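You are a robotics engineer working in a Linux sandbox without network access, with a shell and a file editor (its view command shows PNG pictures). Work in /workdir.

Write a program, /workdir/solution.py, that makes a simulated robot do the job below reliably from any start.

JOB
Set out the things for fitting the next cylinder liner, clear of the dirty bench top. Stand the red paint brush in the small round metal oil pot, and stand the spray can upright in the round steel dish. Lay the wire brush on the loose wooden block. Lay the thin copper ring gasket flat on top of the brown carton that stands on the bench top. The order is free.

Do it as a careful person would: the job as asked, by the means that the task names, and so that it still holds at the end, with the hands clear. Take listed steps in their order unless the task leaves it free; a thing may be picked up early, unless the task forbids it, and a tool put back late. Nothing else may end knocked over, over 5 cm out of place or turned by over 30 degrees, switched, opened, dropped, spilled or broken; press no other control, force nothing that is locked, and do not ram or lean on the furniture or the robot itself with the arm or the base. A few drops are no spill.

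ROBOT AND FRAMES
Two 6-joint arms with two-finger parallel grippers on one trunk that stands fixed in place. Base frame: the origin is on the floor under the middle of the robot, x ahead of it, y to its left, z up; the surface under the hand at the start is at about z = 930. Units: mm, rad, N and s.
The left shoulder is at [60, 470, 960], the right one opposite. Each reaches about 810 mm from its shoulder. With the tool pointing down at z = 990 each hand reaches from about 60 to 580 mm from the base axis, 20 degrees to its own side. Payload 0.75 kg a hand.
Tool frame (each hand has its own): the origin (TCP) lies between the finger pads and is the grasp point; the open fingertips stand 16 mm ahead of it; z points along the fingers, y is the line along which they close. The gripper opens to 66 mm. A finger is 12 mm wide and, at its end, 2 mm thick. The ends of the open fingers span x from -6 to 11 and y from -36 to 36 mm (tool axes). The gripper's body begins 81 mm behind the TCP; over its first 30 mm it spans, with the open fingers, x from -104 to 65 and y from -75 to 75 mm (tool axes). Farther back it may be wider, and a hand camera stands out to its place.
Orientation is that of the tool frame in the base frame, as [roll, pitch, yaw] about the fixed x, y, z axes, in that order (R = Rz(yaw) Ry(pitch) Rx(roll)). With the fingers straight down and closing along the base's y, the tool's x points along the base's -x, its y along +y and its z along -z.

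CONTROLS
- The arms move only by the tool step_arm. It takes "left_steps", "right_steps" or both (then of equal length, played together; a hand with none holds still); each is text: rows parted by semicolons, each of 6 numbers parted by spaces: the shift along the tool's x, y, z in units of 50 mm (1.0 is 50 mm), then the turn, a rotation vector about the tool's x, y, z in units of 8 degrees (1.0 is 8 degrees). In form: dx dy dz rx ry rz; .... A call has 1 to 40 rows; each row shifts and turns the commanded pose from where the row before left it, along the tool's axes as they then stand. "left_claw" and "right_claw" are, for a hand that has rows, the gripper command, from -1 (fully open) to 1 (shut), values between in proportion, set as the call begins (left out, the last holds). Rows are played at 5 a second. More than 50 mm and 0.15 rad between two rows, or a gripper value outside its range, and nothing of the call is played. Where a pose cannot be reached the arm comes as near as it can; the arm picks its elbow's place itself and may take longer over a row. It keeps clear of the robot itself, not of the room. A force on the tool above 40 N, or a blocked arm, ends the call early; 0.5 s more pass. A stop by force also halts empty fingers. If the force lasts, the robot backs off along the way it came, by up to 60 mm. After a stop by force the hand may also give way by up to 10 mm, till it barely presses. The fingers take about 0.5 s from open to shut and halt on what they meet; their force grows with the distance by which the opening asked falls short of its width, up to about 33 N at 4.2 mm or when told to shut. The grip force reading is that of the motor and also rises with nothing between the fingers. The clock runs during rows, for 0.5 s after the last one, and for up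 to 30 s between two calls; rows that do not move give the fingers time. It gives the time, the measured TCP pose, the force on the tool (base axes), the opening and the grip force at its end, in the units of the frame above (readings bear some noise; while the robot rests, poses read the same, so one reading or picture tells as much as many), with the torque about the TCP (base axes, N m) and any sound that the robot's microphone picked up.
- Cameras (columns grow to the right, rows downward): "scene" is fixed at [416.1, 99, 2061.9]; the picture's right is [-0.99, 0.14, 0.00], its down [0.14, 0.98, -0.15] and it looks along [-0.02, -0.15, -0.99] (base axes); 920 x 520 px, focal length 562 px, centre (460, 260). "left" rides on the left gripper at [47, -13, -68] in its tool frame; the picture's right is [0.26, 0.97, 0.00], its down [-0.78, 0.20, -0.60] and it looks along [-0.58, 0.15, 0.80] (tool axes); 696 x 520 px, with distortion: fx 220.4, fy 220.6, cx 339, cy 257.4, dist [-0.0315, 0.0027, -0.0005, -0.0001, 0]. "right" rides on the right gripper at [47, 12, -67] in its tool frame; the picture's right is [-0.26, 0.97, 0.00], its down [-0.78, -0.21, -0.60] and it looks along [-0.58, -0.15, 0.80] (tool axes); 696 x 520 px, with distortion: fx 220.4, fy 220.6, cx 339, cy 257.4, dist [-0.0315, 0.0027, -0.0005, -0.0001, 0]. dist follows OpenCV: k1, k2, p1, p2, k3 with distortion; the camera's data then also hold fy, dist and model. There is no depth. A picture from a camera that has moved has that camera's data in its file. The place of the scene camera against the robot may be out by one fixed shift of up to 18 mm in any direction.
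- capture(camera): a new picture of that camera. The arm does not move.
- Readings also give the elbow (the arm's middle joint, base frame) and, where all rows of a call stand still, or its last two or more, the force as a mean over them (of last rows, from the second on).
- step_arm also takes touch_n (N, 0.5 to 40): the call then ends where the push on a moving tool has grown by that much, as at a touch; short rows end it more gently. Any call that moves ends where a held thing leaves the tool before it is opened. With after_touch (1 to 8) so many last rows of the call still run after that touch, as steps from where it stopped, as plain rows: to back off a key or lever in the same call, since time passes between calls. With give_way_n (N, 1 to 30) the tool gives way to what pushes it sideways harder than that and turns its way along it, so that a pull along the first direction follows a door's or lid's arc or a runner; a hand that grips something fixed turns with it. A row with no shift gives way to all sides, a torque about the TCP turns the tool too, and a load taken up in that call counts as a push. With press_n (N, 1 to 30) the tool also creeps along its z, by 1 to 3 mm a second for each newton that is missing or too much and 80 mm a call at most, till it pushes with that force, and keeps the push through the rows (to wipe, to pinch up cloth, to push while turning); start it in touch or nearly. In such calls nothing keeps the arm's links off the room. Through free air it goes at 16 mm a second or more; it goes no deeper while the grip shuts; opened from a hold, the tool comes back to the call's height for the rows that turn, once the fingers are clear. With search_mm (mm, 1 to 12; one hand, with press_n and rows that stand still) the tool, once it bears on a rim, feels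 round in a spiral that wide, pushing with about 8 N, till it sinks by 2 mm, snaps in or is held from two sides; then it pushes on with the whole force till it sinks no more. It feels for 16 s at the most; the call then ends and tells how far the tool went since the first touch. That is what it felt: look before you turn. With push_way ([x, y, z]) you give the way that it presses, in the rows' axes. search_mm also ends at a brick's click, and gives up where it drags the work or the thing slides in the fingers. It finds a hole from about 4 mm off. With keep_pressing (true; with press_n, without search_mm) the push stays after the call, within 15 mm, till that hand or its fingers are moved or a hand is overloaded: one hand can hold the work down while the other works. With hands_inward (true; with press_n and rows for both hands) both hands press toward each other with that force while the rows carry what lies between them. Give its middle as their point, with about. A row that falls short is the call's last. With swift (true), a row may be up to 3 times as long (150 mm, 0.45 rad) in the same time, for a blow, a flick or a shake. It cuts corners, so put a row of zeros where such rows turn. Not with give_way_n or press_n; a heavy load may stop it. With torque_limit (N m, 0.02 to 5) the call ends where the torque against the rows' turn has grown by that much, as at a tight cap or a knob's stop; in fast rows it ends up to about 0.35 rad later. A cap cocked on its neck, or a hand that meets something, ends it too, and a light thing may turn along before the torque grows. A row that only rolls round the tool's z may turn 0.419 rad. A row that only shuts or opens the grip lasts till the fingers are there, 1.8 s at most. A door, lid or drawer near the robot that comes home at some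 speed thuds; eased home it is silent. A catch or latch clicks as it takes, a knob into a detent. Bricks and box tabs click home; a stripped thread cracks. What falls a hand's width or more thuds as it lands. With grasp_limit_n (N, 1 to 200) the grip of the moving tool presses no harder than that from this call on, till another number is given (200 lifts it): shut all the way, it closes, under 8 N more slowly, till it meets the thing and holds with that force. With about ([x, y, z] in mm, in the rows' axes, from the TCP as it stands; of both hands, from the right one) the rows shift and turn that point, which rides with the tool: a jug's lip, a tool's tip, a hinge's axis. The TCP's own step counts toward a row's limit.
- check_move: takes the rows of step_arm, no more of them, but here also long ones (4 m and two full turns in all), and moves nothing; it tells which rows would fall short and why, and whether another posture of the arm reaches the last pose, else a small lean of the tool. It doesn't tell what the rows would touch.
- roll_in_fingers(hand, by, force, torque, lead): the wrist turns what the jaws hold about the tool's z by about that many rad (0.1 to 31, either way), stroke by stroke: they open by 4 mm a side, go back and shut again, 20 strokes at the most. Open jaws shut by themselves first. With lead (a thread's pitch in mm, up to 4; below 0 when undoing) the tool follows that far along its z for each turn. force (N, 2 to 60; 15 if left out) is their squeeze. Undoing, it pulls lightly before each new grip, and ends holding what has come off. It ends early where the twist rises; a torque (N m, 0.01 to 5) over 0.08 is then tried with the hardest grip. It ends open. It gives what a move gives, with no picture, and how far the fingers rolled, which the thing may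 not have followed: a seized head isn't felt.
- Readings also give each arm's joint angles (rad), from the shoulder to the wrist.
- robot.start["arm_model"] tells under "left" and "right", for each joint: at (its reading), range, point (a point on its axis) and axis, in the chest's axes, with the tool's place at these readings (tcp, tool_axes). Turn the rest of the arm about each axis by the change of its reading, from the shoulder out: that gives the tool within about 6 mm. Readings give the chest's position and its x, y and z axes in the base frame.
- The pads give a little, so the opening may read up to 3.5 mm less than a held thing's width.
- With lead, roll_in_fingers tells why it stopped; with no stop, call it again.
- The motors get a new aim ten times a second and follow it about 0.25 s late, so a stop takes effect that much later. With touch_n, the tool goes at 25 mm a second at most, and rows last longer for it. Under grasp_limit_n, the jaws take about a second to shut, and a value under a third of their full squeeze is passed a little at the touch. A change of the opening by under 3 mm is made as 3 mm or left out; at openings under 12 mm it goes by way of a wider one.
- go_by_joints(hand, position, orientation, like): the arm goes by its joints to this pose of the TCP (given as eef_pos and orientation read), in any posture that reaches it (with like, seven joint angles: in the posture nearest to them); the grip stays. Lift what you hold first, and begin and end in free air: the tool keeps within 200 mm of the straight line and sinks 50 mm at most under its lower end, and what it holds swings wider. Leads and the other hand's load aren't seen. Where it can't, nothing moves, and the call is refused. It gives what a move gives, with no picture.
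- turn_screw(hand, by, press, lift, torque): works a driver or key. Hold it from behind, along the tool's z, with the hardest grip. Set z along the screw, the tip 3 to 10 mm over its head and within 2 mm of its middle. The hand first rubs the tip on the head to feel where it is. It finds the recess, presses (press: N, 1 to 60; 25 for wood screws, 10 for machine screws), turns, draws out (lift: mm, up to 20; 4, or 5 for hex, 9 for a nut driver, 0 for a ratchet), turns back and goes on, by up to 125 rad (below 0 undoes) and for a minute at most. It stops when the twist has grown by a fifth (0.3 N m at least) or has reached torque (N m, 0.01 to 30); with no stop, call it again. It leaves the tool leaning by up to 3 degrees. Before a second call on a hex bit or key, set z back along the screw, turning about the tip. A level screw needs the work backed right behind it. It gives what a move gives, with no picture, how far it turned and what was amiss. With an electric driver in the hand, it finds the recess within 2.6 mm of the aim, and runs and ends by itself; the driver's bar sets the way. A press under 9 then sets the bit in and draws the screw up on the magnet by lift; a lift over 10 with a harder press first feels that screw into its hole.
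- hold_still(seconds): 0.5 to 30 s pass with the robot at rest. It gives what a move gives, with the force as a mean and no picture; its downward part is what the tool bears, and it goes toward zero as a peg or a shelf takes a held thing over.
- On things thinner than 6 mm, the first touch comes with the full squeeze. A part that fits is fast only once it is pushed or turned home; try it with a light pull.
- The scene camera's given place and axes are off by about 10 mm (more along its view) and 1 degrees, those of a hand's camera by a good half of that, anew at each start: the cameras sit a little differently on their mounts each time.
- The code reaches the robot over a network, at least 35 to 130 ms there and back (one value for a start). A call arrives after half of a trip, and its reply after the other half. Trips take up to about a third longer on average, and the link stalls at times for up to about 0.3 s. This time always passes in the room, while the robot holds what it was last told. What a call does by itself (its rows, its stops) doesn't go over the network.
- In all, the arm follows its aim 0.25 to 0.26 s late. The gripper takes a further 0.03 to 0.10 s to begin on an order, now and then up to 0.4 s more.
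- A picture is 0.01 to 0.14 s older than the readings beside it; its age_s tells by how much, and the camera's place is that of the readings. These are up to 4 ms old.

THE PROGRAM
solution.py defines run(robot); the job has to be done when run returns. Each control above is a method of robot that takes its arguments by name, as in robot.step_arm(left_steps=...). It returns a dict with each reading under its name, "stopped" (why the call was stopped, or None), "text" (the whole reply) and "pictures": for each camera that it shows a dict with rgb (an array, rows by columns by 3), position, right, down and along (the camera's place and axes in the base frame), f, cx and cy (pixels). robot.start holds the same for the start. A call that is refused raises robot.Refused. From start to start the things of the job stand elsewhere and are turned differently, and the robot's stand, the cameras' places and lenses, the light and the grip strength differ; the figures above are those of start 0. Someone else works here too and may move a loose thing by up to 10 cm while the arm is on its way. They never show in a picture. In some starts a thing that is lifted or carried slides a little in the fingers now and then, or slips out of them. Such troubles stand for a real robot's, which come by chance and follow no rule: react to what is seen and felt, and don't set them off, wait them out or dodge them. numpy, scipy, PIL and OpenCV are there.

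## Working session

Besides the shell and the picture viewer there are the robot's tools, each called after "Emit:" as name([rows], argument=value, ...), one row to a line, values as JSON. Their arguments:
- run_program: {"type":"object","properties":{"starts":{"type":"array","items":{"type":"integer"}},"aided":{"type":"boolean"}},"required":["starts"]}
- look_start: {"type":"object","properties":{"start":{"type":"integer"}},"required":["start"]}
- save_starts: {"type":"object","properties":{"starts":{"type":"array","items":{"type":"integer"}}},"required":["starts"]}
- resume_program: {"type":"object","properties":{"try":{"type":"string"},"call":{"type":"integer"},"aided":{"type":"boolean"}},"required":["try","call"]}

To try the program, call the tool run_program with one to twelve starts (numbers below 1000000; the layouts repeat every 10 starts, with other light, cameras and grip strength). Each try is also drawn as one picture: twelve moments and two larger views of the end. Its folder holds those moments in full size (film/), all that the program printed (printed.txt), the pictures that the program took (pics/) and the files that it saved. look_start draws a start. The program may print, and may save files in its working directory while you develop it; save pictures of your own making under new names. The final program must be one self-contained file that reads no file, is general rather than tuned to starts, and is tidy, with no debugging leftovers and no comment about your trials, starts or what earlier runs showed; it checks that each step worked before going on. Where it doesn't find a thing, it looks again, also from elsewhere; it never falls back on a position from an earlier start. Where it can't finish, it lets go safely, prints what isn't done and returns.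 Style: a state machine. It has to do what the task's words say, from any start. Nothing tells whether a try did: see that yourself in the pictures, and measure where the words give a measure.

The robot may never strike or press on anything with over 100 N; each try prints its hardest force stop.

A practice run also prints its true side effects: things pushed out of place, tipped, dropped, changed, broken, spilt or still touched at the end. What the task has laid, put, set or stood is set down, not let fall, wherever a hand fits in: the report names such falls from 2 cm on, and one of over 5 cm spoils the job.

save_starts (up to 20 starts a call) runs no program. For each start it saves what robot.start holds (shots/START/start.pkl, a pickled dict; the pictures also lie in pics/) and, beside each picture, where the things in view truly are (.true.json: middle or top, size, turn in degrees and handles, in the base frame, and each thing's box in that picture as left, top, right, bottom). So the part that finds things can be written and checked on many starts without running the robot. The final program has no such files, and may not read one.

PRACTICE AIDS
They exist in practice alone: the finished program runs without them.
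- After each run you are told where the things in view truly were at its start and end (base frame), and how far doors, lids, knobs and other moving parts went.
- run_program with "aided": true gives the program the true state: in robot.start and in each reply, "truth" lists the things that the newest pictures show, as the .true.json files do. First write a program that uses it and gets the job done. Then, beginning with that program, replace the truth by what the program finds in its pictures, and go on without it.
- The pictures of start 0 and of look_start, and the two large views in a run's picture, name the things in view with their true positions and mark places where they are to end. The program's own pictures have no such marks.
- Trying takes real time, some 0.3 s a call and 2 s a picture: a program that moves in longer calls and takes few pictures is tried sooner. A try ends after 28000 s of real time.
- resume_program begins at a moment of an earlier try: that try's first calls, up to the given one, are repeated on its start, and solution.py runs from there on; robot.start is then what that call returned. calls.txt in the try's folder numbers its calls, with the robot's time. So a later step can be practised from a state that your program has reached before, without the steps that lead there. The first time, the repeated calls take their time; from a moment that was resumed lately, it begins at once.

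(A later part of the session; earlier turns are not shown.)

```bash
cd /workdir && cat src/45_looks.py src/50_sight.py
```

```text
# --------------------------------------------------------------------------
# What the things look like: points on their edges, and spots of colour
# --------------------------------------------------------------------------

RED, WOOD, OIL, STEEL, PALE, COPPER, WOOD_OR_STEEL = range(7)
ALL_ROUND, OUTSIDE = (-2.0, 2.0), (0.0, 2.0)


def edge(corners, bulge=0.0, sides=ALL_ROUND, spacing=8.0):
    """Rows of point, direction, outward, bulge and sides along a line that runs anticlockwise.

    A rounded edge shows at its bulge from the point. The sides bound the outward part of the
    directions from which it shows."""
    corners = np.asarray(corners, float)
    way = np.r_[0, np.cumsum(np.linalg.norm(np.diff(corners, axis=0), axis=1))]
    marks = np.linspace(0, way[-1], int(way[-1] / spacing) + 2)
    points = np.stack([np.interp(marks, way, column) for column in corners.T], -1)
    along = unit(np.diff(points, axis=0))
    outward = np.cross(along, UP)
    middles = (points[1:] + points[:-1]) / 2 - bulge * outward
    return np.c_[middles, along, outward, np.tile([bulge, *sides], (len(along), 1))]


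def rim(radius, height, **options):
    corners = on_plane(circle(radius, 90), height)
    return edge(np.r_[corners, corners[:1]], **options)


def flanks(radius, bottom, top, **options):
    return np.concatenate([edge([(0, 0, bottom), (0, 0, top)], side * radius, **options) for side in (1, -1)])


def contour(half_widths, height, **options):
    """The outline of a thing that is alike on both sides of its x axis."""
    right = [(x, -half, height) for x, half in half_widths]
    return edge(right + [(x, -y, z) for x, y, z in right[::-1]] + right[:1], **options)


def spots(colour, points, weight=1.0):
    """Rows of point, colour and weight; a weight below zero means that the colour is absent."""
    return np.c_[points, np.tile([colour, weight / len(points)], (len(points), 1))]


def patch(xs, ys, height):
    return [(x, y, height) for x in xs for y in ys]


@dataclass
class Look:
    """Edges and spots in a thing's frame. The first spot's colour picks it out of a whole picture."""

    edges: np.ndarray
    spots: np.ndarray
    doubt: float            # the score that a mere likeness reaches
    period: float = 0.0     # the turn about z after which it looks the same; zero if it is round
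    mishaps: tuple = ()     # the rolls and pitches, in degrees, with which it may lie after a fall


LOOKS = {
    CARTON: Look(contour([(-95, 95), (95, 95)], 70, spacing=10),
                 spots(WOOD, patch((0, -80, 80), (0, -80, 80), 70)), 0.45, np.pi / 2),
    BLOCK: Look(np.r_[contour([(-117.5, 25), (117.5, 25)], 40),
                      contour([(-117.5, 25), (117.5, 25)], 0, sides=OUTSIDE, spacing=16)],
                spots(WOOD, patch((0, -55, 55, -105, 105), (0, -16, 16), 40)), 0.5, np.pi),
    WIRE_BRUSH: Look(np.r_[contour([(-133, 3), (-130, 8), (-122, 11), (-80, 10.7), (-20, 9), (0, 14), (10, 14.7),
                                    (115, 14.5), (127, 10), (133, 3)], 33, bulge=6, spacing=6),
                           contour([(0, 11), (128, 11)], 2, sides=OUTSIDE, spacing=10)],
                     np.r_[spots(WOOD, patch((0, -115, -90, -60, -30, 30, 60, 90, 120), (0,), 34), 0.8),
                           spots(WOOD_OR_STEEL, patch((15, 40, 65, 90, 115), (0,), 16), 0.4)],
                     0.5, 2 * np.pi, tuple(itertools.product((83, -83, 180, 0), (0, 14, -14)))),
    RING: Look(np.r_[rim(96, 1), rim(86, 1)], spots(COPPER, on_plane(circle(91, 24), 2), 0.5),
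               0.17, 0.0, ((0, 12), (0, 22), (0, 32), (0, 45))),
    PAINT_BRUSH: Look(np.r_[contour([(-88, 2), (-83, 8), (-77, 10.5), (-64, 11.5), (-50, 10), (-36, 8), (-23, 7.2),
                                     (-14, 9.5), (-2, 14.3), (7, 17.7), (14, 19), (44, 19), (88, 20)],
                                    6.5, bulge=5, spacing=5),
                            edge([(13.5, -16, 6.5), (13.5, 16, 6.5)], spacing=5)],
                      np.r_[spots(RED, patch((-62, -72, -50, -30, -10, 5), (0,), 7) + patch((-62, 4), (-7, 7), 7)),
                            spots(RED, patch((-100, 28, 65), (0,), 7), -0.3)],
                      0.42, 2 * np.pi, ((0, 0), (0, 20), (0, -20), (0, 38), (0, -38))),
    POT: Look(np.r_[rim(43.3, 60, spacing=6), rim(40.8, 60, spacing=6), rim(40.3, 17, sides=(-2, 0.08), spacing=6),
                    flanks(43, 0, 60)],
              spots(OIL, on_plane(np.r_[[(0, 0)], circle(20, 6)], 17), 0.7), 0.38),
    DISH: Look(np.concatenate([rim(74.5, 42), rim(71.5, 42), rim(61, 14, sides=(-2, 0.4), spacing=5)]
                              + [edge(on_plane([spoke / 8, spoke], 14), spacing=6) for spoke in circle(24, 12)]),
               np.r_[spots(STEEL, on_plane(np.r_[circle(62, 12), circle(30, 6)], 40), 0.6),
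                     spots(STEEL, on_plane(circle(105, 12), 0), -0.3)], 0.3),
    CAN: Look(np.r_[flanks(32.5, 0, 140), rim(32.5, 8, sides=OUTSIDE), rim(32.5, 112, sides=OUTSIDE),
                    rim(32.5, 138), flanks(18.5, 169, 197, spacing=3), rim(19, 169, sides=OUTSIDE, spacing=4),
                    contour([(-19.5, 13), (19.5, 13)], 209, bulge=3, spacing=3)],
              np.r_[spots(RED, on_plane(np.r_[[(0, 0)], circle(15, 8)], 180), 0.6),
                    spots(PALE, patch((-12, 0, 12), (0,), 210), 0.5), spots(RED, on_plane(circle(50, 6), 190), -0.3)],
              0.42, np.pi, ((0, 90), (90, 0), (0, 72))),
}


class Cover:
    """For each pixel of a view, the height up to which things are hidden, and whether an edge there is news."""

    def __init__(self, view):
        self.view = view
        self.heights, self.news = np.zeros(view.rgb.shape[:2], np.float32), np.ones(view.rgb.shape[:2], np.uint8)

    def outline(self, points):
        ahead = (points - self.view.position) @ self.view.pose[:3, 2] > 5
        return [cv2.convexHull(self.view.project(points[ahead]).round().astype(np.int32))] if ahead.any() else []

    def hide(self, points, height=1e4):
        cv2.fillPoly(self.heights, self.outline(points), float(height))

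    def hide_balls(self, centres, radii):
        for centre, radius in zip(centres, radii):
            self.hide(centre + on_plane(circle(radius, 12), 0) @ self.view.pose[:3, :3].T)

    def with_things(self, poses):
        cover = Cover(self.view)
        hulls = [apply(pose, solid.hull()) for thing, pose in poses.items() if thing is not RING
                 for solid in thing.solids]
        for hull in sorted(hulls, key=lambda hull: hull[:, 2].max()):
            cover.hide(hull, hull[:, 2].max() - 3)
        cover.heights = np.maximum(cover.heights, self.heights)
        for box in poses.keys() & {BLOCK, CARTON}:
            hull = apply(poses[box], box.hull)
            cv2.polylines(cover.news, self.outline(hull) + self.outline(hull[1::2]), True, 0, 2)
        return cover

    def shows(self, points, pixels):
        return self.view.holds(pixels) & (points[..., 2] > nearest(self.heights, pixels))


class Picture:
    """A view, made ready for trying poses of things against it."""

    def __init__(self, view, tint, robot):
        self.view, self.robot, self.cover = view, robot, robot
        red, green, blue = cv2.split(np.log(cv2.GaussianBlur(view.rgb.astype(np.float32), (0, 0), 0.6) + 12) - tint)
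        light, reddish, yellowish = (red + green + blue) / 3, red - green, green - blue
        warm = reddish + yellowish
        wood = ramp(warm + 0.15 * light, 0.07, 0.17) * ramp(np.abs(reddish - yellowish + 0.05), 0.3, 0.18) * ramp(light, -0.5, -0.25)
        steel = np.maximum(ramp(light, -0.2, -0.55), ramp(warm, -0.03, -0.12))
        self.colours = np.dstack([
            ramp(reddish - np.maximum(2 * yellowish, -0.7 * yellowish), 0.03, 0.22) * ramp(light, -1.5, -1.1),
            wood,
            ramp(yellowish - reddish, 0.2, 0.4),
            steel,
            ramp(light, 0.15, 0.45) * ramp(warm, 0.12, 0.04),
            np.maximum(ramp(warm, 0.15, 0.4), 0.7 * ramp(light, 0.35, 0.55)),
            np.maximum(wood, steel)])
        channels = np.dstack([light, 1.2 * reddish, 1.2 * yellowish])
        across, down = cv2.Scharr(channels, -1, 1, 0) / 32, cv2.Scharr(channels, -1, 0, 1) / 32
        strongest = cv2.dilate((across ** 2 + down ** 2).sum(-1), np.ones((3, 3), np.uint8)) + 0.075 ** 2
        self.slants = np.dstack([(down ** 2 - across ** 2).sum(-1), -2 * (across * down).sum(-1)]) / strongest[..., None]
        self.blurred, self.light = {0: self.slants}, light

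    def edges(self, scale, place):
        """The directions of edges as doubled angles, blurred by about this many mm at a place."""
        pixels = scale * self.view.focal[0] / np.linalg.norm(place - self.view.position)
        level = int(np.clip(np.round(2 * np.log2(pixels)), 0, 8))
        if level not in self.blurred:
            width = 2 ** (level / 2)
            self.blurred[level] = cv2.GaussianBlur(self.slants, (0, 0), np.sqrt(width ** 2 - 1)) * width ** 0.9
        return self.blurred[level]

    def near(self, points, colour):
        """Which points lie close to some of a colour."""
        pixels = self.view.project(points)
        widened = cv2.dilate(np.ascontiguousarray(self.colours[..., colour]), np.ones((9, 9), np.uint8))
        return self.view.holds(pixels) & (nearest(widened, pixels) > 0.6)

    def colour_score(self, look, poses):
        points = apply(poses, look.spots[:, :3])
        pixels = self.view.project(points)
        found = nearest(self.colours, pixels, look.spots[:, 3].astype(int))
        return ((2 * found - 1) * self.cover.shows(points, pixels)) @ look.spots[:, 4]

    def edge_score(self, look, poses, scale):
        """For each pose, the share of the thing's edges that is found, and the share that is in sight."""
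        probes = look.edges[::max(1, round(scale / 2.5))]
        points, along, outward, bulge, sides = np.split(probes, [3, 6, 9, 10], 1)
        eyes = np.einsum("ni,nij->nj", self.view.position - poses[:, :3, 3], poses[:, :3, :3])
        rays = unit(eyes[:, None] - points)
        aside = np.cross(along, rays)
        length = np.linalg.norm(aside, axis=-1, keepdims=True) + 1e-6
        points = points + bulge * aside / length * np.sign((aside * outward).sum(-1, keepdims=True) + 1e-9)
        places = apply(poses, points)
        pixels = self.view.project(places)
        dx, dy = np.moveaxis(unit(self.view.project(apply(poses, points + along)) - pixels), -1, 0)
        slants = sample(self.edges(scale, poses[:, :3, 3].mean(0)), pixels)
        found = np.clip(slants[..., 0] * (dx * dx - dy * dy) + slants[..., 1] * 2 * dx * dy, -0.5, 1)
        side = (rays * outward).sum(-1)
        facing = ramp(np.minimum(side - sides[:, 0], sides[:, 1] - side), 0, 0.15)
        weights = self.cover.shows(places, pixels) * facing * length[..., 0]
        return (found * weights * nearest(self.cover.news, pixels)).mean(1), weights.mean(1)


# --------------------------------------------------------------------------
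# Sight: finding the things in the pictures
# --------------------------------------------------------------------------

class Sight:
    """Takes pictures and keeps the world's poses up to date."""

    FLAT, FREE = np.array([6, 6, 0, 0, 0, 0.06]), np.array([8, 8, 0, 0.12, 0.12, 0.08])
    GONE, SEEN, SURE = -0.06, 0.03, 0.11    # merits that refute a pose, that bear it out, and that rule out a mishap
    TOP = Grid((180, -700), (820, 700), 8.0)

    def __init__(self, robot, arms, calibration, world):
        self.robot, self.arms, self.calibration, self.world = robot, arms, calibration, world
        self.tints = collections.defaultdict(list)
        self.random = np.random.default_rng(0)

    def capture(self, arm=None):
        """A new view from an arm's camera, or from the scene camera."""
        camera = arm.side if arm else "scene"
        view = View(self.robot.capture(camera=camera)["pictures"][camera])
        if arm:
            return view.at(arm.camera_pose(arm.read_joints(), arm.offsets, arm.mount))
        return view.at(self.calibration.scene_pose())

    def picture(self, arm=None, view=None):
        view = view or self.capture(arm)
        robot = Cover(view)
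        for each in self.arms:
            fingers = apply(each.pose, finger_points(each.opening))
            for finger in np.split(fingers, 2):
                robot.hide(finger)
            if each is not arm:
                robot.hide_balls(*each.balls(each.joints))
        bench = on_plane(self.TOP.points[self.TOP.points[..., 0] > 330][None], BENCH)
        pixels = view.project(bench)
        bare = robot.with_things(self.world.poses).shows(bench, pixels)
        if bare.sum() > 300 or not self.tints[arm]:
            self.tints[arm].append(np.median(np.log(sample(view.rgb, pixels)[bare] + 12.0), 0))
        return Picture(view, np.median(self.tints[arm], 0).astype(np.float32), robot)

    def single_out(self, thing, pictures):
        """Let the other things hide what lies behind them."""
        others = {other: pose for other, pose in self.world.poses.items() if other is not thing}
        for picture in pictures:
            picture.cover = picture.robot.with_things(others)

    @staticmethod
    def merit(thing, pictures, poses, scale):
        """How well each pose explains the pictures; what is hidden counts for nothing."""
        total = 0.0
        for picture in pictures:
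            found, in_sight = picture.edge_score(LOOKS[thing], poses, scale)
            total += found - LOOKS[thing].doubt * in_sight + 0.2 * picture.colour_score(LOOKS[thing], poses)
        return total

    def refine(self, thing, pictures, pose, frame, spread):
        """The merit and the pose that a search from coarse to fine finds near a pose, by moves of a frame.

        With no spread in height, the thing keeps resting on the same level."""
        def moved(trials):
            poses = frame @ from_vector(trials * spread) @ inverse(frame) @ pose
            if not spread[2]:
                poses[:, 2, 3] += thing.lowest(pose) - thing.lowest(poses)
            return poses

        mean, covariance, weights = np.zeros(6), np.eye(6), np.linspace(1, 0.2, 14)
        for scale in np.geomspace(6, 0.7, 2 + 2 * np.count_nonzero(spread)):
            trials = np.r_[[mean], self.random.multivariate_normal(mean, covariance, 120)]
            merits = self.merit(thing, pictures, moved(trials), scale)
            best = trials[np.argsort(0.002 * (trials ** 2).sum(1) - merits)[:len(weights)]]
            previous, mean = mean, np.average(best, 0, weights)
            gaps = best - 0.4 * previous - 0.6 * mean
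            covariance = 0.8 * (gaps.T * weights) @ gaps / weights.sum() + 0.1 * covariance
        poses = moved(mean[None])
        return self.merit(thing, pictures, poses, 1)[0], poses[0]

    def strewn(self, thing, pictures, attitude, places):
        """The poses over these places whose colours fit best, of a thing that rests in some attitude."""
        look, upright = LOOKS[thing], attitude[2, 2] > 0.999
        support = functools.partial(self.world.support, thing if upright else None)
        outline = apply(attitude, thing.hull)
        anchor = apply(attitude, look.spots[0, :3])[0] * (look.period > 0)
        resting = shift(-anchor[0], -anchor[1], -thing.lowest(attitude)) @ attitude
        if look.period:
            heights = support(places) + anchor[2] + resting[2, 3]
            places = places[np.max([picture.near(np.c_[places, heights], int(look.spots[0, 3]))
                                    for picture in pictures], 0)]
        span = look.period if upright else 2 * np.pi
        poses, scores = [], []
        for angle in np.linspace(0, span, int(span * np.abs(outline[:, :2]).max() / 12) + 1, endpoint=False):
            batch = np.tile(turn_z(angle) @ resting, (len(places), 1, 1))
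            batch[:, :2, 3] += places
            batch[:, 2, 3] += support(batch[:, :2, 3])
            score = sum(picture.colour_score(look, batch) for picture in pictures)
            best = np.argsort(-score)[:200 if span else 2500]
            poses.append(batch[best])
            scores.append(score[best])
        return np.concatenate(poses)[np.argsort(-np.concatenate(scores))[:2500]]

    def best_of(self, thing, pictures, poses, spread, count):
        """Refine a few unlike poses of those that fit best; gives the best merit and pose."""
        results = [(-np.inf, None)]
        if len(poses):
            poses = poses[np.argsort(-self.merit(thing, pictures, poses, 6))]
        while len(poses) and len(results) <= count:
            middle = apply(poses[0], thing.hull).mean(0)
            results.append(self.refine(thing, pictures, poses[0], shift(*middle), spread))
            marks = apply(poses, LOOKS[thing].edges[::12, :3])
            poses = poses[np.linalg.norm(marks - marks[0], axis=-1).max(1) > 25]
        return max(results, key=lambda result: result[0])

    def potted(self):
        """The poses in which the paint brush can stand in the pot."""
        return np.array([in_pot(self.world, side, 31 - 56 * np.tan(lean), lean) @ turn_x(face) @ BRUSH_FOOT
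                         for side in np.radians(range(0, 360, 12)) for lean in np.radians([4, 15, 28, 40, 50])
                         for face in np.radians([0, 45, 90, 135])])

    def find(self, thing, pictures, reach=np.inf):
        """The merit and the likeliest pose of a thing within some reach of where it was."""
        self.single_out(thing, pictures)
        look, last = LOOKS[thing], self.world.poses.get(thing)
        places = self.TOP.points[self.TOP.points[..., 0] > self.world.edge]
        flat = self.FLAT * [1, 1, 1, 1, 1, look.period and 100 / np.abs(thing.hull[:, :2]).max()]
        results = []

        def consider(poses, spread, count, bonus):
            merit, pose = self.best_of(thing, pictures, poses, spread, count)
            results.append((merit + bonus, merit, pose))

        if last is not None:
            places = places[np.linalg.norm(places - last[:2, 3], axis=1) < reach]
            consider(last[None], *((flat, 1, 0.06) if last[2, 2] > 0.99999 else (self.FREE / 2, 1, -0.02)))
        strewn = self.strewn(thing, pictures, np.eye(4), places)
        raised = strewn[:, 2, 3] > BENCH + 1
        consider(strewn[~raised], flat, 3, 0.0)
        consider(strewn[raised], flat, 2, -0.06 if last is None or last[2, 3] < BENCH + 10 else 0.0)
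        if thing is PAINT_BRUSH and POT in self.world.poses:
            consider(self.potted(), self.FREE / 2, 2, -0.02)
        if last is not None and max(result[0] for result in results) < self.SURE:
            for roll, pitch in np.radians(look.mishaps):
                consider(self.strewn(thing, pictures, turn_y(pitch) @ turn_x(roll), places), self.FREE, 1, -0.08)
        return max(results, key=lambda result: result[0])[1:]

    def locate(self, thing, pictures, reach=np.inf):
        """Note where a thing is. Tells whether it was seen, or is at least hidden where it was."""
        merit, pose = self.find(thing, pictures, reach)
        if merit > self.SEEN:
            self.world.poses[thing] = pose
            return True
        return thing in self.world.poses and self.merit(thing, pictures, self.world.poses[thing][None], 2)[0] > self.GONE

    def watch(self, thing, arm):
        """Look at a thing from the scene and from a hand till it lies still; gives how far it has moved."""
        first = self.world.poses[thing]
        for _ in range(6):
            before = self.world.poses[thing]
            if not self.locate(thing, [self.picture(), self.picture(arm)], 170):
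                raise Setback(f"the {thing.name} is not where it was")
            if thing.moved(before, self.world.poses[thing]) < 5:
                break
            arm.rest(4)
        return thing.moved(first, self.world.poses[thing])

    def in_hand(self, thing, arm, grip, spread):
        """The pose of a held thing in the tool frame, or None if it is not there."""
        pictures = [self.picture(), self.picture(arm)]
        self.single_out(thing, pictures)
        expected = self.merit(thing, pictures, (arm.pose @ grip)[None], 1)[0]
        merit, pose = max((self.refine(thing, pictures, arm.pose @ grip, arm.pose, wide * np.array(spread))
                           for wide in (1, 2.5)), key=lambda result: result[0])
        if merit < self.GONE:
            return None
        return inverse(arm.pose) @ pose if merit > expected + 0.03 else grip

    def survey(self):
        """Look over the whole bench with the scene camera; gives the things that it does not show."""
        picture = self.picture()
        self.calibration.draw_chart(picture.view)
        self.world.edge = self.front_edge(picture)
        missing = [thing for thing in THINGS if not self.locate(thing, [picture])]
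        self.world.clutter = self.clutter(picture)
        return missing

    def front_edge(self, picture):
        """Coming from the back, the first long straight step from the bench's light into the dark."""
        grid = Grid((140, -420), (440, 420), 1.5)
        pixels = grid.pixels(picture.view, BENCH)
        steps = np.gradient(cv2.blur(sample(picture.light, pixels), (3, 15)), axis=1)
        steps[~picture.robot.shows(on_plane(grid.points, BENCH), pixels)] = 0
        strength = np.median(cv2.dilate(steps, np.ones((1, 5), np.uint8)), 0)
        last = np.flatnonzero(strength > 0.5 * strength.max())[-1]
        near = np.s_[max(last - 8, 0):last + 1]
        return np.average(grid.points[0, near, 0], weights=np.maximum(steps[:, near].mean(0), 1e-6) ** 2)

    def clutter(self, picture):
        """The view, and how many pixels each of its pixels is from any outline that no known thing explains."""
        smooth = cv2.medianBlur(picture.light, 3)
        slope = np.hypot(cv2.Scharr(smooth, -1, 1, 0), cv2.Scharr(smooth, -1, 0, 1)) / 32
        known = picture.robot.with_things({})
        for thing, pose in self.world.poses.items():
            known.hide(apply(pose, thing.hull))
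        front = self.world.edge
        known.hide(on_plane([(x, y) for x in (front, front - 500) for y in (-1200, 1200)], BENCH))
        unknown = cv2.dilate(known.heights, np.ones((11, 11), np.uint8)) == 0
        outlines = (((slope > 0.12) | (smooth < -1.3)) & unknown).astype(np.uint8)
        _, labels, statistics, _ = cv2.connectedComponentsWithStats(outlines)
        large = outlines * (statistics[labels, cv2.CC_STAT_AREA] > 30)
        return picture.view, cv2.distanceTransform(1 - large, cv2.DIST_L2, 3)
```

```bash
cd /workdir && cat src/60_errands.py src/80_machine.py
```

```text
# --------------------------------------------------------------------------
# Errands: the ways to grip each thing and to set it down
# --------------------------------------------------------------------------

PAD = shift(3, 0, 2)
BOTH_WAYS = (0.0, np.pi)


def grip_at(point, heading, tilt, roll=0.0):
    """The tool pose that has the middle of its pads at a point."""
    return tool_pose(point, heading, tilt, roll) @ inverse(PAD)


def kept_above(height, tool):
    """The tool pose, raised where its fingers would reach below a height."""
    return shift(z=max(height - apply(tool, finger_points(0))[:, 2].min(), 0)) @ tool


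def likest(options, tool):
    """Of pairs of cost and tool pose, the pose that is nearest to another."""
    return min((pose for _, pose in options), key=lambda pose: apart(pose, tool))


@dataclass
class Plan:
    """One of an errand's grasps or goals, and the path that leads to the place before it."""

    cost: float = np.inf
    arm: Arm = None
    tool: np.ndarray = None
    path: np.ndarray = None


class Errand:
    """Grip a thing, carry it and set it down. Grasps and goals are tool poses, each with a cost."""

    thing = target = None
    tries, needed = 6, True         # how often it is begun, and whether the job is undone without it
    opening = parting = Arm.OPEN    # of the fingers on their way in, and on their way out
    widths = None                   # the openings at which the fingers hold the thing
    hold = axis = None              # the point that they centre, and the thing's axis that they set straight
    play = None                     # how a lifted thing may shift and turn in them
    standoff = 70.0                 # how far behind the grasp the hand stops to look
    rises = (15, 30, 45, 60, 90)    # of the load above its goal
    level = True                    # whether the load goes straight to its goal
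    press = 2.0                     # how far the hand is sent on once the load has landed
    weight = 0.0                    # of the load, in N
    brushes = ()                    # what the load may touch on its way

    def __init__(self, world):
        self.world = world

    @property
    def pose(self):
        return self.world.poses[self.thing]

    def grasps(self):
        raise NotImplementedError

    def goals(self, tool, grip):
        raise NotImplementedError

    def poised(self, goal, grip, height):
        """The tool pose at some height on the way down to a goal."""
        return shift(z=height) @ goal

    def holds(self, arm):
        return not self.widths or self.widths[0] <= arm.opening <= self.widths[1]

    def seated(self, grip):
        """The thing's pose in the tool frame once the fingers have shut on it."""
        if self.hold is None:
            return grip
        hold, axis = apply(grip, self.hold)[0], grip[:3, self.axis]
        straightened = from_vector(np.r_[hold * [1, 0, 1], np.cross(axis, unit(axis * [1, 0, 1]))])
        return straightened @ shift(*-hold) @ grip

    def way_in(self, arm, tool):
        return arm.line(arm.solve(tool @ shift(z=-self.standoff)), tool)

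    def plan_grasp(self, arms):
        """The cheapest grasp from which the thing can also be set down."""
        options = []
        for arm, (cost, tool) in itertools.product(arms, self.grasps()):
            if arm.slack(arm.solve(tool)) > 0:
                near = (self.thing, BENCH) + self.brushes
                options.append((cost + self.world.strain(arm, self.way_in(arm, tool), self.opening, near), arm, tool))
        best = Plan()
        for cost, arm, tool in sorted(options, key=lambda option: option[0]):
            if cost >= best.cost:
                break
            way = self.way_in(arm, tool)
            cost += self.plan_carry(arm, way[-1], inverse(tool) @ self.pose, limit=best.cost - cost).cost
            if cost < best.cost:
                extra, path = self.world.reach(arm, way[0], self.opening)
                if cost + extra < best.cost:
                    best = Plan(cost + extra, arm, tool, path)
        return best

    def plan_carry(self, arm, joints, grip, goals=None, limit=np.inf):
        """The cheapest goal for the thing as it lies in the fingers."""
        world, tool, load = self.world, arm.forward(joints), (self.thing, grip)
        near, width = (self.thing, self.target, BENCH), np.mean(self.widths or self.opening)
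        options = [(cost + world.strain(arm, self.way_in(arm, goal), self.parting, near), goal)
                   for cost, goal in goals or self.goals(tool, grip) if arm.slack(arm.solve(goal)) > 0]
        best = Plan(limit)
        for cost, goal in sorted(options, key=lambda option: option[0]):
            climb = self.thing.lowest(goal @ grip) - self.thing.lowest(tool @ grip)
            for rise in self.rises:
                total = cost + (rise - self.rises[0]) / 10
                if total >= best.cost:
                    break
                lifted, poised = shift(z=max(climb + rise, 0)) @ tool, self.poised(goal, grip, rise)
                lift, lower = arm.line(joints, lifted), arm.line(arm.solve(poised), goal)
                total += world.strain(arm, lift, width, near + self.brushes) + world.strain(arm, lower, width, near, load)
                if total >= best.cost:
                    continue
                if self.level:
                    stops = between(lifted @ grip, poised @ grip, np.linspace(0.2, 1, 5)) @ inverse(grip)
                    way = arm.line(lift[-1], *stops)
                    total += world.strain(arm, way, width, self.brushes, load)
                else:
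                    extra, way = world.route(arm, lift[-1], lower[0], width, load)
                    total += extra
                total += 0.5 * np.abs(lower[0] - joints).max()
                if total < best.cost:
                    best = Plan(total, arm, goal, np.r_[lift, way])
        return best if best.arm else Plan()


class StandCan(Errand):
    """The can is too wide for the fingers, so they take its collar from the side, below the button."""

    thing, target, widths, standoff, rises, weight = CAN, DISH, (28.0, 46.0), 80.0, (42, 57, 72), 3.0
    hold, axis, play = (0, 0, 184.0), 2, (2, 0.5, 2, 0.01, 0.05, 0.01)

    def grasps(self):
        return [(3 * abs(tilt - 1.1) + (roll > 0), self.pose @ grip_at(self.hold, heading, tilt, roll))
                for heading in np.radians(range(0, 360, 15)) for tilt in (0.7, 0.9, 1.1, 1.3) for roll in BOTH_WAYS]

    def goals(self, tool, grip):
        floor = shift(*self.world.poses[DISH][:3, 3] + FLOORS[DISH] * UP)
        return [(0.0, floor @ turn_z(angle) @ inverse(grip)) for angle in np.radians(range(0, 360, 15))]


class RightCan(StandCan):
    """A can that has fallen over is raised by its collar about its base."""

    target, tries, rises, weight, brushes = None, 3, (6,), 1.5, (BENCH, DISH)

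    def goals(self, tool, grip):
        x, y = (tool @ grip)[:2, 3]
        return [(np.hypot(*aside) / 20, shift(x + aside[0], y + aside[1], BENCH) @ turn_z(angle) @ inverse(grip))
                for aside in np.r_[[(0, 0)], circle(60, 6)] for angle in np.radians(range(0, 360, 30))]


class StandPaintBrush(Errand):
    """The brush is turned bristles down and pressed, nearly upright, against the pot's wall."""

    thing, target, widths, level, rises, opening, parting = PAINT_BRUSH, POT, (8.0, 28.0), False, (78,), 44.0, 40.0
    hold, axis, play = (-35.0, 0, 6.5), 0, (3, 0.5, 2, 0.02, 0.05, 0.02)
    FOOT, LEAN = 25.5, np.radians(4)

    def grasps(self):
        handle, floor = self.pose @ shift(*self.hold), self.thing.lowest(self.pose)
        return [(3 * abs(tilt - 0.3), kept_above(floor + 0.5, handle @ turn_x(face) @ grip_at((0, 0, 0), 0, tilt, roll)))
                for tilt in np.radians(range(-15, 46, 15)) for roll in BOTH_WAYS for face in BOTH_WAYS]

    def goals(self, tool, grip):
        return [(0.0, in_pot(self.world, side, self.FOOT, self.LEAN) @ turn_x(face) @ BRUSH_FOOT @ inverse(grip))
                for side in np.radians(range(0, 360, 15)) for face in BOTH_WAYS]

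    def poised(self, goal, grip, height):
        outward = unit(-(goal @ grip)[:2, 0])
        return shift(*outward * np.interp(height, (-2, 14, 78), (5, -6, -16)), height) @ goal


class StraightenPaintBrush(StandPaintBrush):
    """A brush that has sunk over in the pot is taken up and set again."""

    tries, needed = 2, False


class LayWireBrush(Errand):
    """The brush is held across its head, where it balances, and laid along the block as it lay."""

    thing, target, weight = WIRE_BRUSH, BLOCK, 1.3
    hold, axis, play = (30.0, 0, 20.0), 0, (3, 0.5, 3, 0.02, 0.05, 0.02)

    def __init__(self, world):
        super().__init__(world)
        self.roll = turn_x(np.pi / 2 * np.round(np.arctan2(*self.pose[2, 1:3]) / (np.pi / 2)))
        width = np.ptp(apply(self.roll, self.thing.hull)[:, 1])
        self.widths, self.opening, self.parting = (width - 12, width + 6), width + 20, width + 10

    def grasps(self):
        (x, y, _), (_, _, back) = apply(self.pose, [self.hold, (self.hold[0], 0, 33)])
        heading, floor = bearing(self.pose[:, 0]), self.thing.lowest(self.pose)
        return [(2 * abs(tilt), kept_above(floor + 2, grip_at((x, y, back - 2), heading, tilt, roll)))
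                for tilt in np.radians(range(-60, 61, 15)) for roll in BOTH_WAYS]

    def goals(self, tool, grip):
        lying = shift(-15, -apply(self.roll, self.hold)[0, 1], BLOCK.height - self.thing.lowest(self.roll)) @ self.roll
        return [(abs(aside) / 3, self.world.poses[BLOCK] @ turn_z(way) @ shift(y=aside) @ lying @ inverse(grip))
                for way in BOTH_WAYS for aside in (0, -4, 4)]


class DrawRingOut(Errand):
    """The ring is too thin to lift off the bench, so it is first slid part way over the edge."""

    thing, widths, opening, parting, rises, press = RING, (4.0, 14.0), 30.0, 30.0, (4,), 0.0
    brushes = (BENCH, CARTON, BLOCK)
    BAND, OVERHANG = 91.0, 42.0

    def grasps(self):
        options = []
        for side in np.radians(range(0, 360, 20)):
            x, y, z = apply(self.pose, [self.BAND * np.cos(side), self.BAND * np.sin(side), 0])[0]
            outward = bearing([x, y] - self.pose[:2, 3])
            if z < BENCH + 4 and x > self.world.edge + 2:
                options += [(4 * abs(wrap(outward - np.pi)) + 3 * abs(tilt),
                             kept_above(BENCH - 2, grip_at((x, y, BENCH), outward + np.pi / 2, tilt, roll)))
                            for tilt in np.radians(range(-40, 41, 20)) for roll in BOTH_WAYS]
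        return options

    def goals(self, tool, grip):
        x, y, _ = (tool @ grip)[:3, 3]
        return [(abs(aside) / 10, shift(self.world.edge + 96 - self.OVERHANG - x, aside) @ tool)
                for aside in (0, -30, 30, -70, 70)]


class LayRing(Errand):
    """The overhanging band is pinched by its faces; the fingers stay beside the carton as they lay it."""

    thing, target, widths, opening, parting = RING, CARTON, (-1.0, 5.0), 36.0, 24.0
    standoff, rises, press, play = 45.0, (30, 45), 0.0, (2, 1, 2, 0.05, 0.05, 0.02)
    HOLD, PITCH = 97.5, np.radians(4)

    def grasps(self):
        middle = shift(*self.pose[:2, 3], BENCH + 1)
        return [(3 * abs(heading), middle @ turn_z(heading) @ grip_at((-self.HOLD, 0, 0), 0, np.pi / 2, roll))
                for heading in np.radians(range(-30, 31, 10)) for roll in (np.pi / 2, -np.pi / 2)]

    def seated(self, grip):
        return shift(y=-grip[1, 3]) @ grip

    def goals(self, tool, grip):
        roll = -np.pi / 2 * np.sign(tool[2, 1])
        return [(6 * abs(askew), self.world.poses[CARTON] @ turn_z(side + askew)
                 @ grip_at((-95 / np.cos(askew) - 19, 0, CARTON.height + 12), 0, np.pi / 2 - self.PITCH, roll))
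                for side in np.radians(range(0, 360, 90)) for askew in np.radians(range(-30, 31, 10))]


class CentreRing(Errand):
    """The fingertips push the ring by its overhanging rim to the middle of the carton."""

    thing, target, tries, needed, opening, parting = RING, CARTON, 3, False, 20.0, 20.0
    standoff, rises, press, brushes = 30.0, (0,), 0.0, (CARTON,)

    def grasps(self):
        ring = self.pose[:3, 3]
        heading = bearing(self.world.poses[CARTON][:3, 3] - ring)
        return [(3 * abs(tilt - 1.2) + 10 * abs(askew),
                 shift(*ring) @ turn_z(heading + askew) @ tool_pose((-101, 0, 1), 0, tilt, roll) @ shift(-4, 0, -16))
                for tilt in (1.0, 1.1, 1.2, 1.3) for askew in (0, -0.2, 0.2) for roll in BOTH_WAYS]

    def goals(self, tool, grip):
        way = (self.world.poses[CARTON] - tool @ grip)[:2, 3]
        return [(0.0, shift(*way + 2 * unit(way)) @ tool)]


def next_for_can(world, pose, dish):
    if pose[2, 2] < 0.9:
        return RightCan
    return StandCan if np.linalg.norm((pose - dish)[:2, 3]) > 40 else None


def next_for_wire_brush(world, pose, block):
    aside = apply(inverse(block) @ pose, LayWireBrush.hold)[0]
    return LayWireBrush if WIRE_BRUSH.lowest(pose) < BENCH + 25 or abs(aside[0]) > 95 or abs(aside[1]) > 20 else None


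def next_for_ring(world, pose, carton):
    if RING.lowest(pose) > BENCH + 55:
        return CentreRing if np.linalg.norm((pose - carton)[:2, 3]) > 8 else None
    return LayRing if pose[2, 2] > 0.99 and world.edge + 96 - pose[0, 3] > 30 else DrawRingOut


def next_for_paint_brush(world, pose, pot):
    foot = (pose @ inverse(BRUSH_FOOT) - pot)[:3, 3]
    if np.hypot(*foot[:2]) > 44 or foot[2] > 40 or pose[2, 0] > -0.4:
        return StandPaintBrush
    return StraightenPaintBrush if pose[2, 0] > -0.85 else None


JOB = [(CAN, DISH, next_for_can), (WIRE_BRUSH, BLOCK, next_for_wire_brush),
       (RING, CARTON, next_for_ring), (PAINT_BRUSH, POT, next_for_paint_brush)]


# --------------------------------------------------------------------------
# The state machine
# --------------------------------------------------------------------------

class State(enum.Enum):
    PREPARE, SURVEY, CHOOSE, APPROACH, GRASP, CARRY, SET_DOWN, RELEASE, RECOVER, FINISH, END = range(11)


class Machine:
    TRIES = 6
    FAST, STEADY, SLOW, CREEP = 36.0, 18.0, 9.0, 3.0
    STANCES = [(340, 250, 0, 0, 0), (370, 165, 0, 0, 80), (390, 155, 0, 0, -80),
               (440, 160, 35, 45, 0), (450, 165, -35, 45, 0), (420, 155, 0, 0, 0)]

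    def __init__(self, robot):
        self.robot = robot
        self.arms = [Arm(robot, "left"), Arm(robot, "right")]
        self.world, self.calibration = World(), Calibration(self.arms)
        self.sight = Sight(robot, self.arms, self.calibration, self.world)
        self.tries = collections.Counter()
        self.errand = self.plan = self.arm = self.grip = None

    def run(self, state=State.PREPARE):
        while state is not State.END:
            try:
                state = getattr(self, state.name.lower())()
            except (Setback, self.robot.Refused) as setback:
                print(f"{state.name.lower()}: {setback}")
                self.tries[State.RECOVER] += 1
                state = State.RECOVER if self.tries[State.RECOVER] < 20 else State.END

    def travel(self, arm, joints, **options):
        cost, path = self.world.reach(arm, joints, arm.opening)
        if path is None:
            raise Setback(f"the {arm.side} arm has no free way")
        arm.trims[:] = 0
        arm.follow(path, self.FAST, **options)

    def move(self, pose, pace, **options):
        path = self.arm.line(self.arm.goal, pose)
        if self.arm.slack(path) < -0.05:
            raise Setback("the hand cannot get there")
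        self.arm.follow(path, pace, **options)

    def park(self):
        for arm in self.arms:
            parked = arm.drawn_in(1.15 * arm.outward)
            if np.abs(arm.goal - parked).max() > 0.05:
                self.travel(arm, parked)
            if not arm.synchronised:
                arm.synchronise()

    def calibrate(self, arm):
        for reach, height, askew, tilt, roll in self.STANCES:
            stance = tool_pose((reach, 0, BENCH + height - arm.shoulder[2]), *np.radians([askew, tilt, roll]))
            options = [arm.solve(shift(*arm.shoulder) @ turn_z(-swing * arm.outward) @ stance)
                       for swing in (0.5, 0.7, 0.3, 0.9, 1.1, 0.1, -0.1)]
            ways = [self.world.reach(arm, joints, arm.OPEN, margin=35) for joints in options]
            cost, path = min(ways, key=lambda way: round(way[0], 0))
            if path is not None:
                arm.follow(path, self.FAST)
                arm.rest()
                self.calibration.add(arm, self.sight.capture(arm))

    def prepare(self):
        for arm in self.arms:
            self.arm = arm
            raised = arm.goal + [0, -0.15, 0, 0, 0, 0]
            arm.follow(arm.swing(arm.goal, raised, arm.drawn_in(arm.goal[0]), arm.drawn_in(1.15 * arm.outward)),
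                       self.FAST, opening=arm.OPEN)
            arm.synchronise()
        for arm in self.arms:
            self.sight.survey()
            self.calibrate(arm)
            self.park()
        return State.SURVEY

    def survey(self):
        self.park()
        self.sight.survey()
        return State.CHOOSE

    def choose(self):
        for errand in open_errands(self.world):
            if self.tries[type(errand)] < self.TRIES:
                self.errand, self.plan = errand, errand.plan_grasp(self.world, self.arms)
                if self.plan.arm:
                    self.tries[type(errand)] += 1
                    self.arm = self.plan.arm
                    return State.APPROACH
        return State.FINISH

    def approach(self):
        errand, arm = self.errand, self.arm
        arm.trims[:] = 0
        arm.follow(self.plan.path, self.FAST, opening=errand.opening)
        before = self.world.poses[errand.thing]
        self.sight.follow(errand.thing, arm)
        if apart(before, self.world.poses[errand.thing], 80) < 12:
            return State.GRASP
        self.plan = errand.plan_grasp(self.world, [arm])
        return State.APPROACH if self.plan.arm else State.SURVEY

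    def grasp(self):
        errand, arm = self.errand, self.arm
        tool = errand.grasps(self.world)[self.plan.choice][1]
        self.move(tool @ shift(z=-22), self.SLOW)
        arm.settle()
        before = self.world.poses[errand.thing]
        self.sight.follow(errand.thing, arm)
        if apart(before, self.world.poses[errand.thing], 80) > 4:
            self.move(tool @ shift(z=-errand.standoff), self.SLOW)
            return State.SURVEY
        self.move(tool, self.CREEP * 2)
        if errand.widths:
            arm.rest(3, opening=0)
            if not errand.holds(arm):
                raise Setback(f"the fingers missed the {errand.thing.name}")
        self.grip = errand.seated(inverse(arm.pose) @ self.world.poses[errand.thing])
        return State.CARRY

    def carry(self):
        errand, arm = self.errand, self.arm
        self.plan = errand.plan_carry(self.world, arm, arm.goal, self.grip)
        if not self.plan.arm:
            raise Setback(f"there is no way to set the {errand.thing.name} down")
        arm.burden = errand.weight
        arm.follow(self.plan.path, self.SLOW if errand.level else self.STEADY)
        if not errand.holds(arm):
            raise Setback(f"the {errand.thing.name} slipped")
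        if errand.target:
            before = self.world.poses[errand.target]
            self.sight.follow(errand.target, arm)
            if apart(before, self.world.poses[errand.target], 80) > 12:
                return State.CARRY
        return State.SET_DOWN

    def set_down(self):
        errand, arm = self.errand, self.arm
        goal = errand.goals(self.world, arm.forward(arm.goal), self.grip)[self.plan.choice][1]
        if errand.rises[0] > 10:
            self.move(shift(z=errand.rises[0] - 5) @ goal, self.SLOW)
            arm.settle(2.5)
            self.move(shift(z=8) @ goal, self.SLOW)
            arm.settle()
            self.sight.follow(errand.thing, arm)
        self.move(shift(z=-errand.press) @ goal, self.CREEP)
        self.sight.follow(errand.thing, arm)
        return State.RELEASE

    def release(self):
        errand, arm = self.errand, self.arm
        arm.burden = 0.0
        arm.rest(3, opening=errand.parting)
        self.sight.follow(errand.thing, arm)
        self.move(arm.forward(arm.goal) @ shift(z=-errand.standoff), self.SLOW)
        self.grip = None
        return State.SURVEY

    def recover(self):
        errand, arm = self.errand, self.arm
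        if not errand:
            return State.END
        self.sight.follow(errand.thing, arm)
        arm.burden = 0.0
        arm.rest(3, opening=errand.opening)
        self.move(arm.forward(arm.goal) @ shift(z=-40), self.SLOW)
        return State.SURVEY

    def finish(self):
        self.park()
        for errand in open_errands(self.world):
            print(f"Not done: {errand.thing.name}")
        return State.END


def run(robot):
    Machine(robot).run()
```

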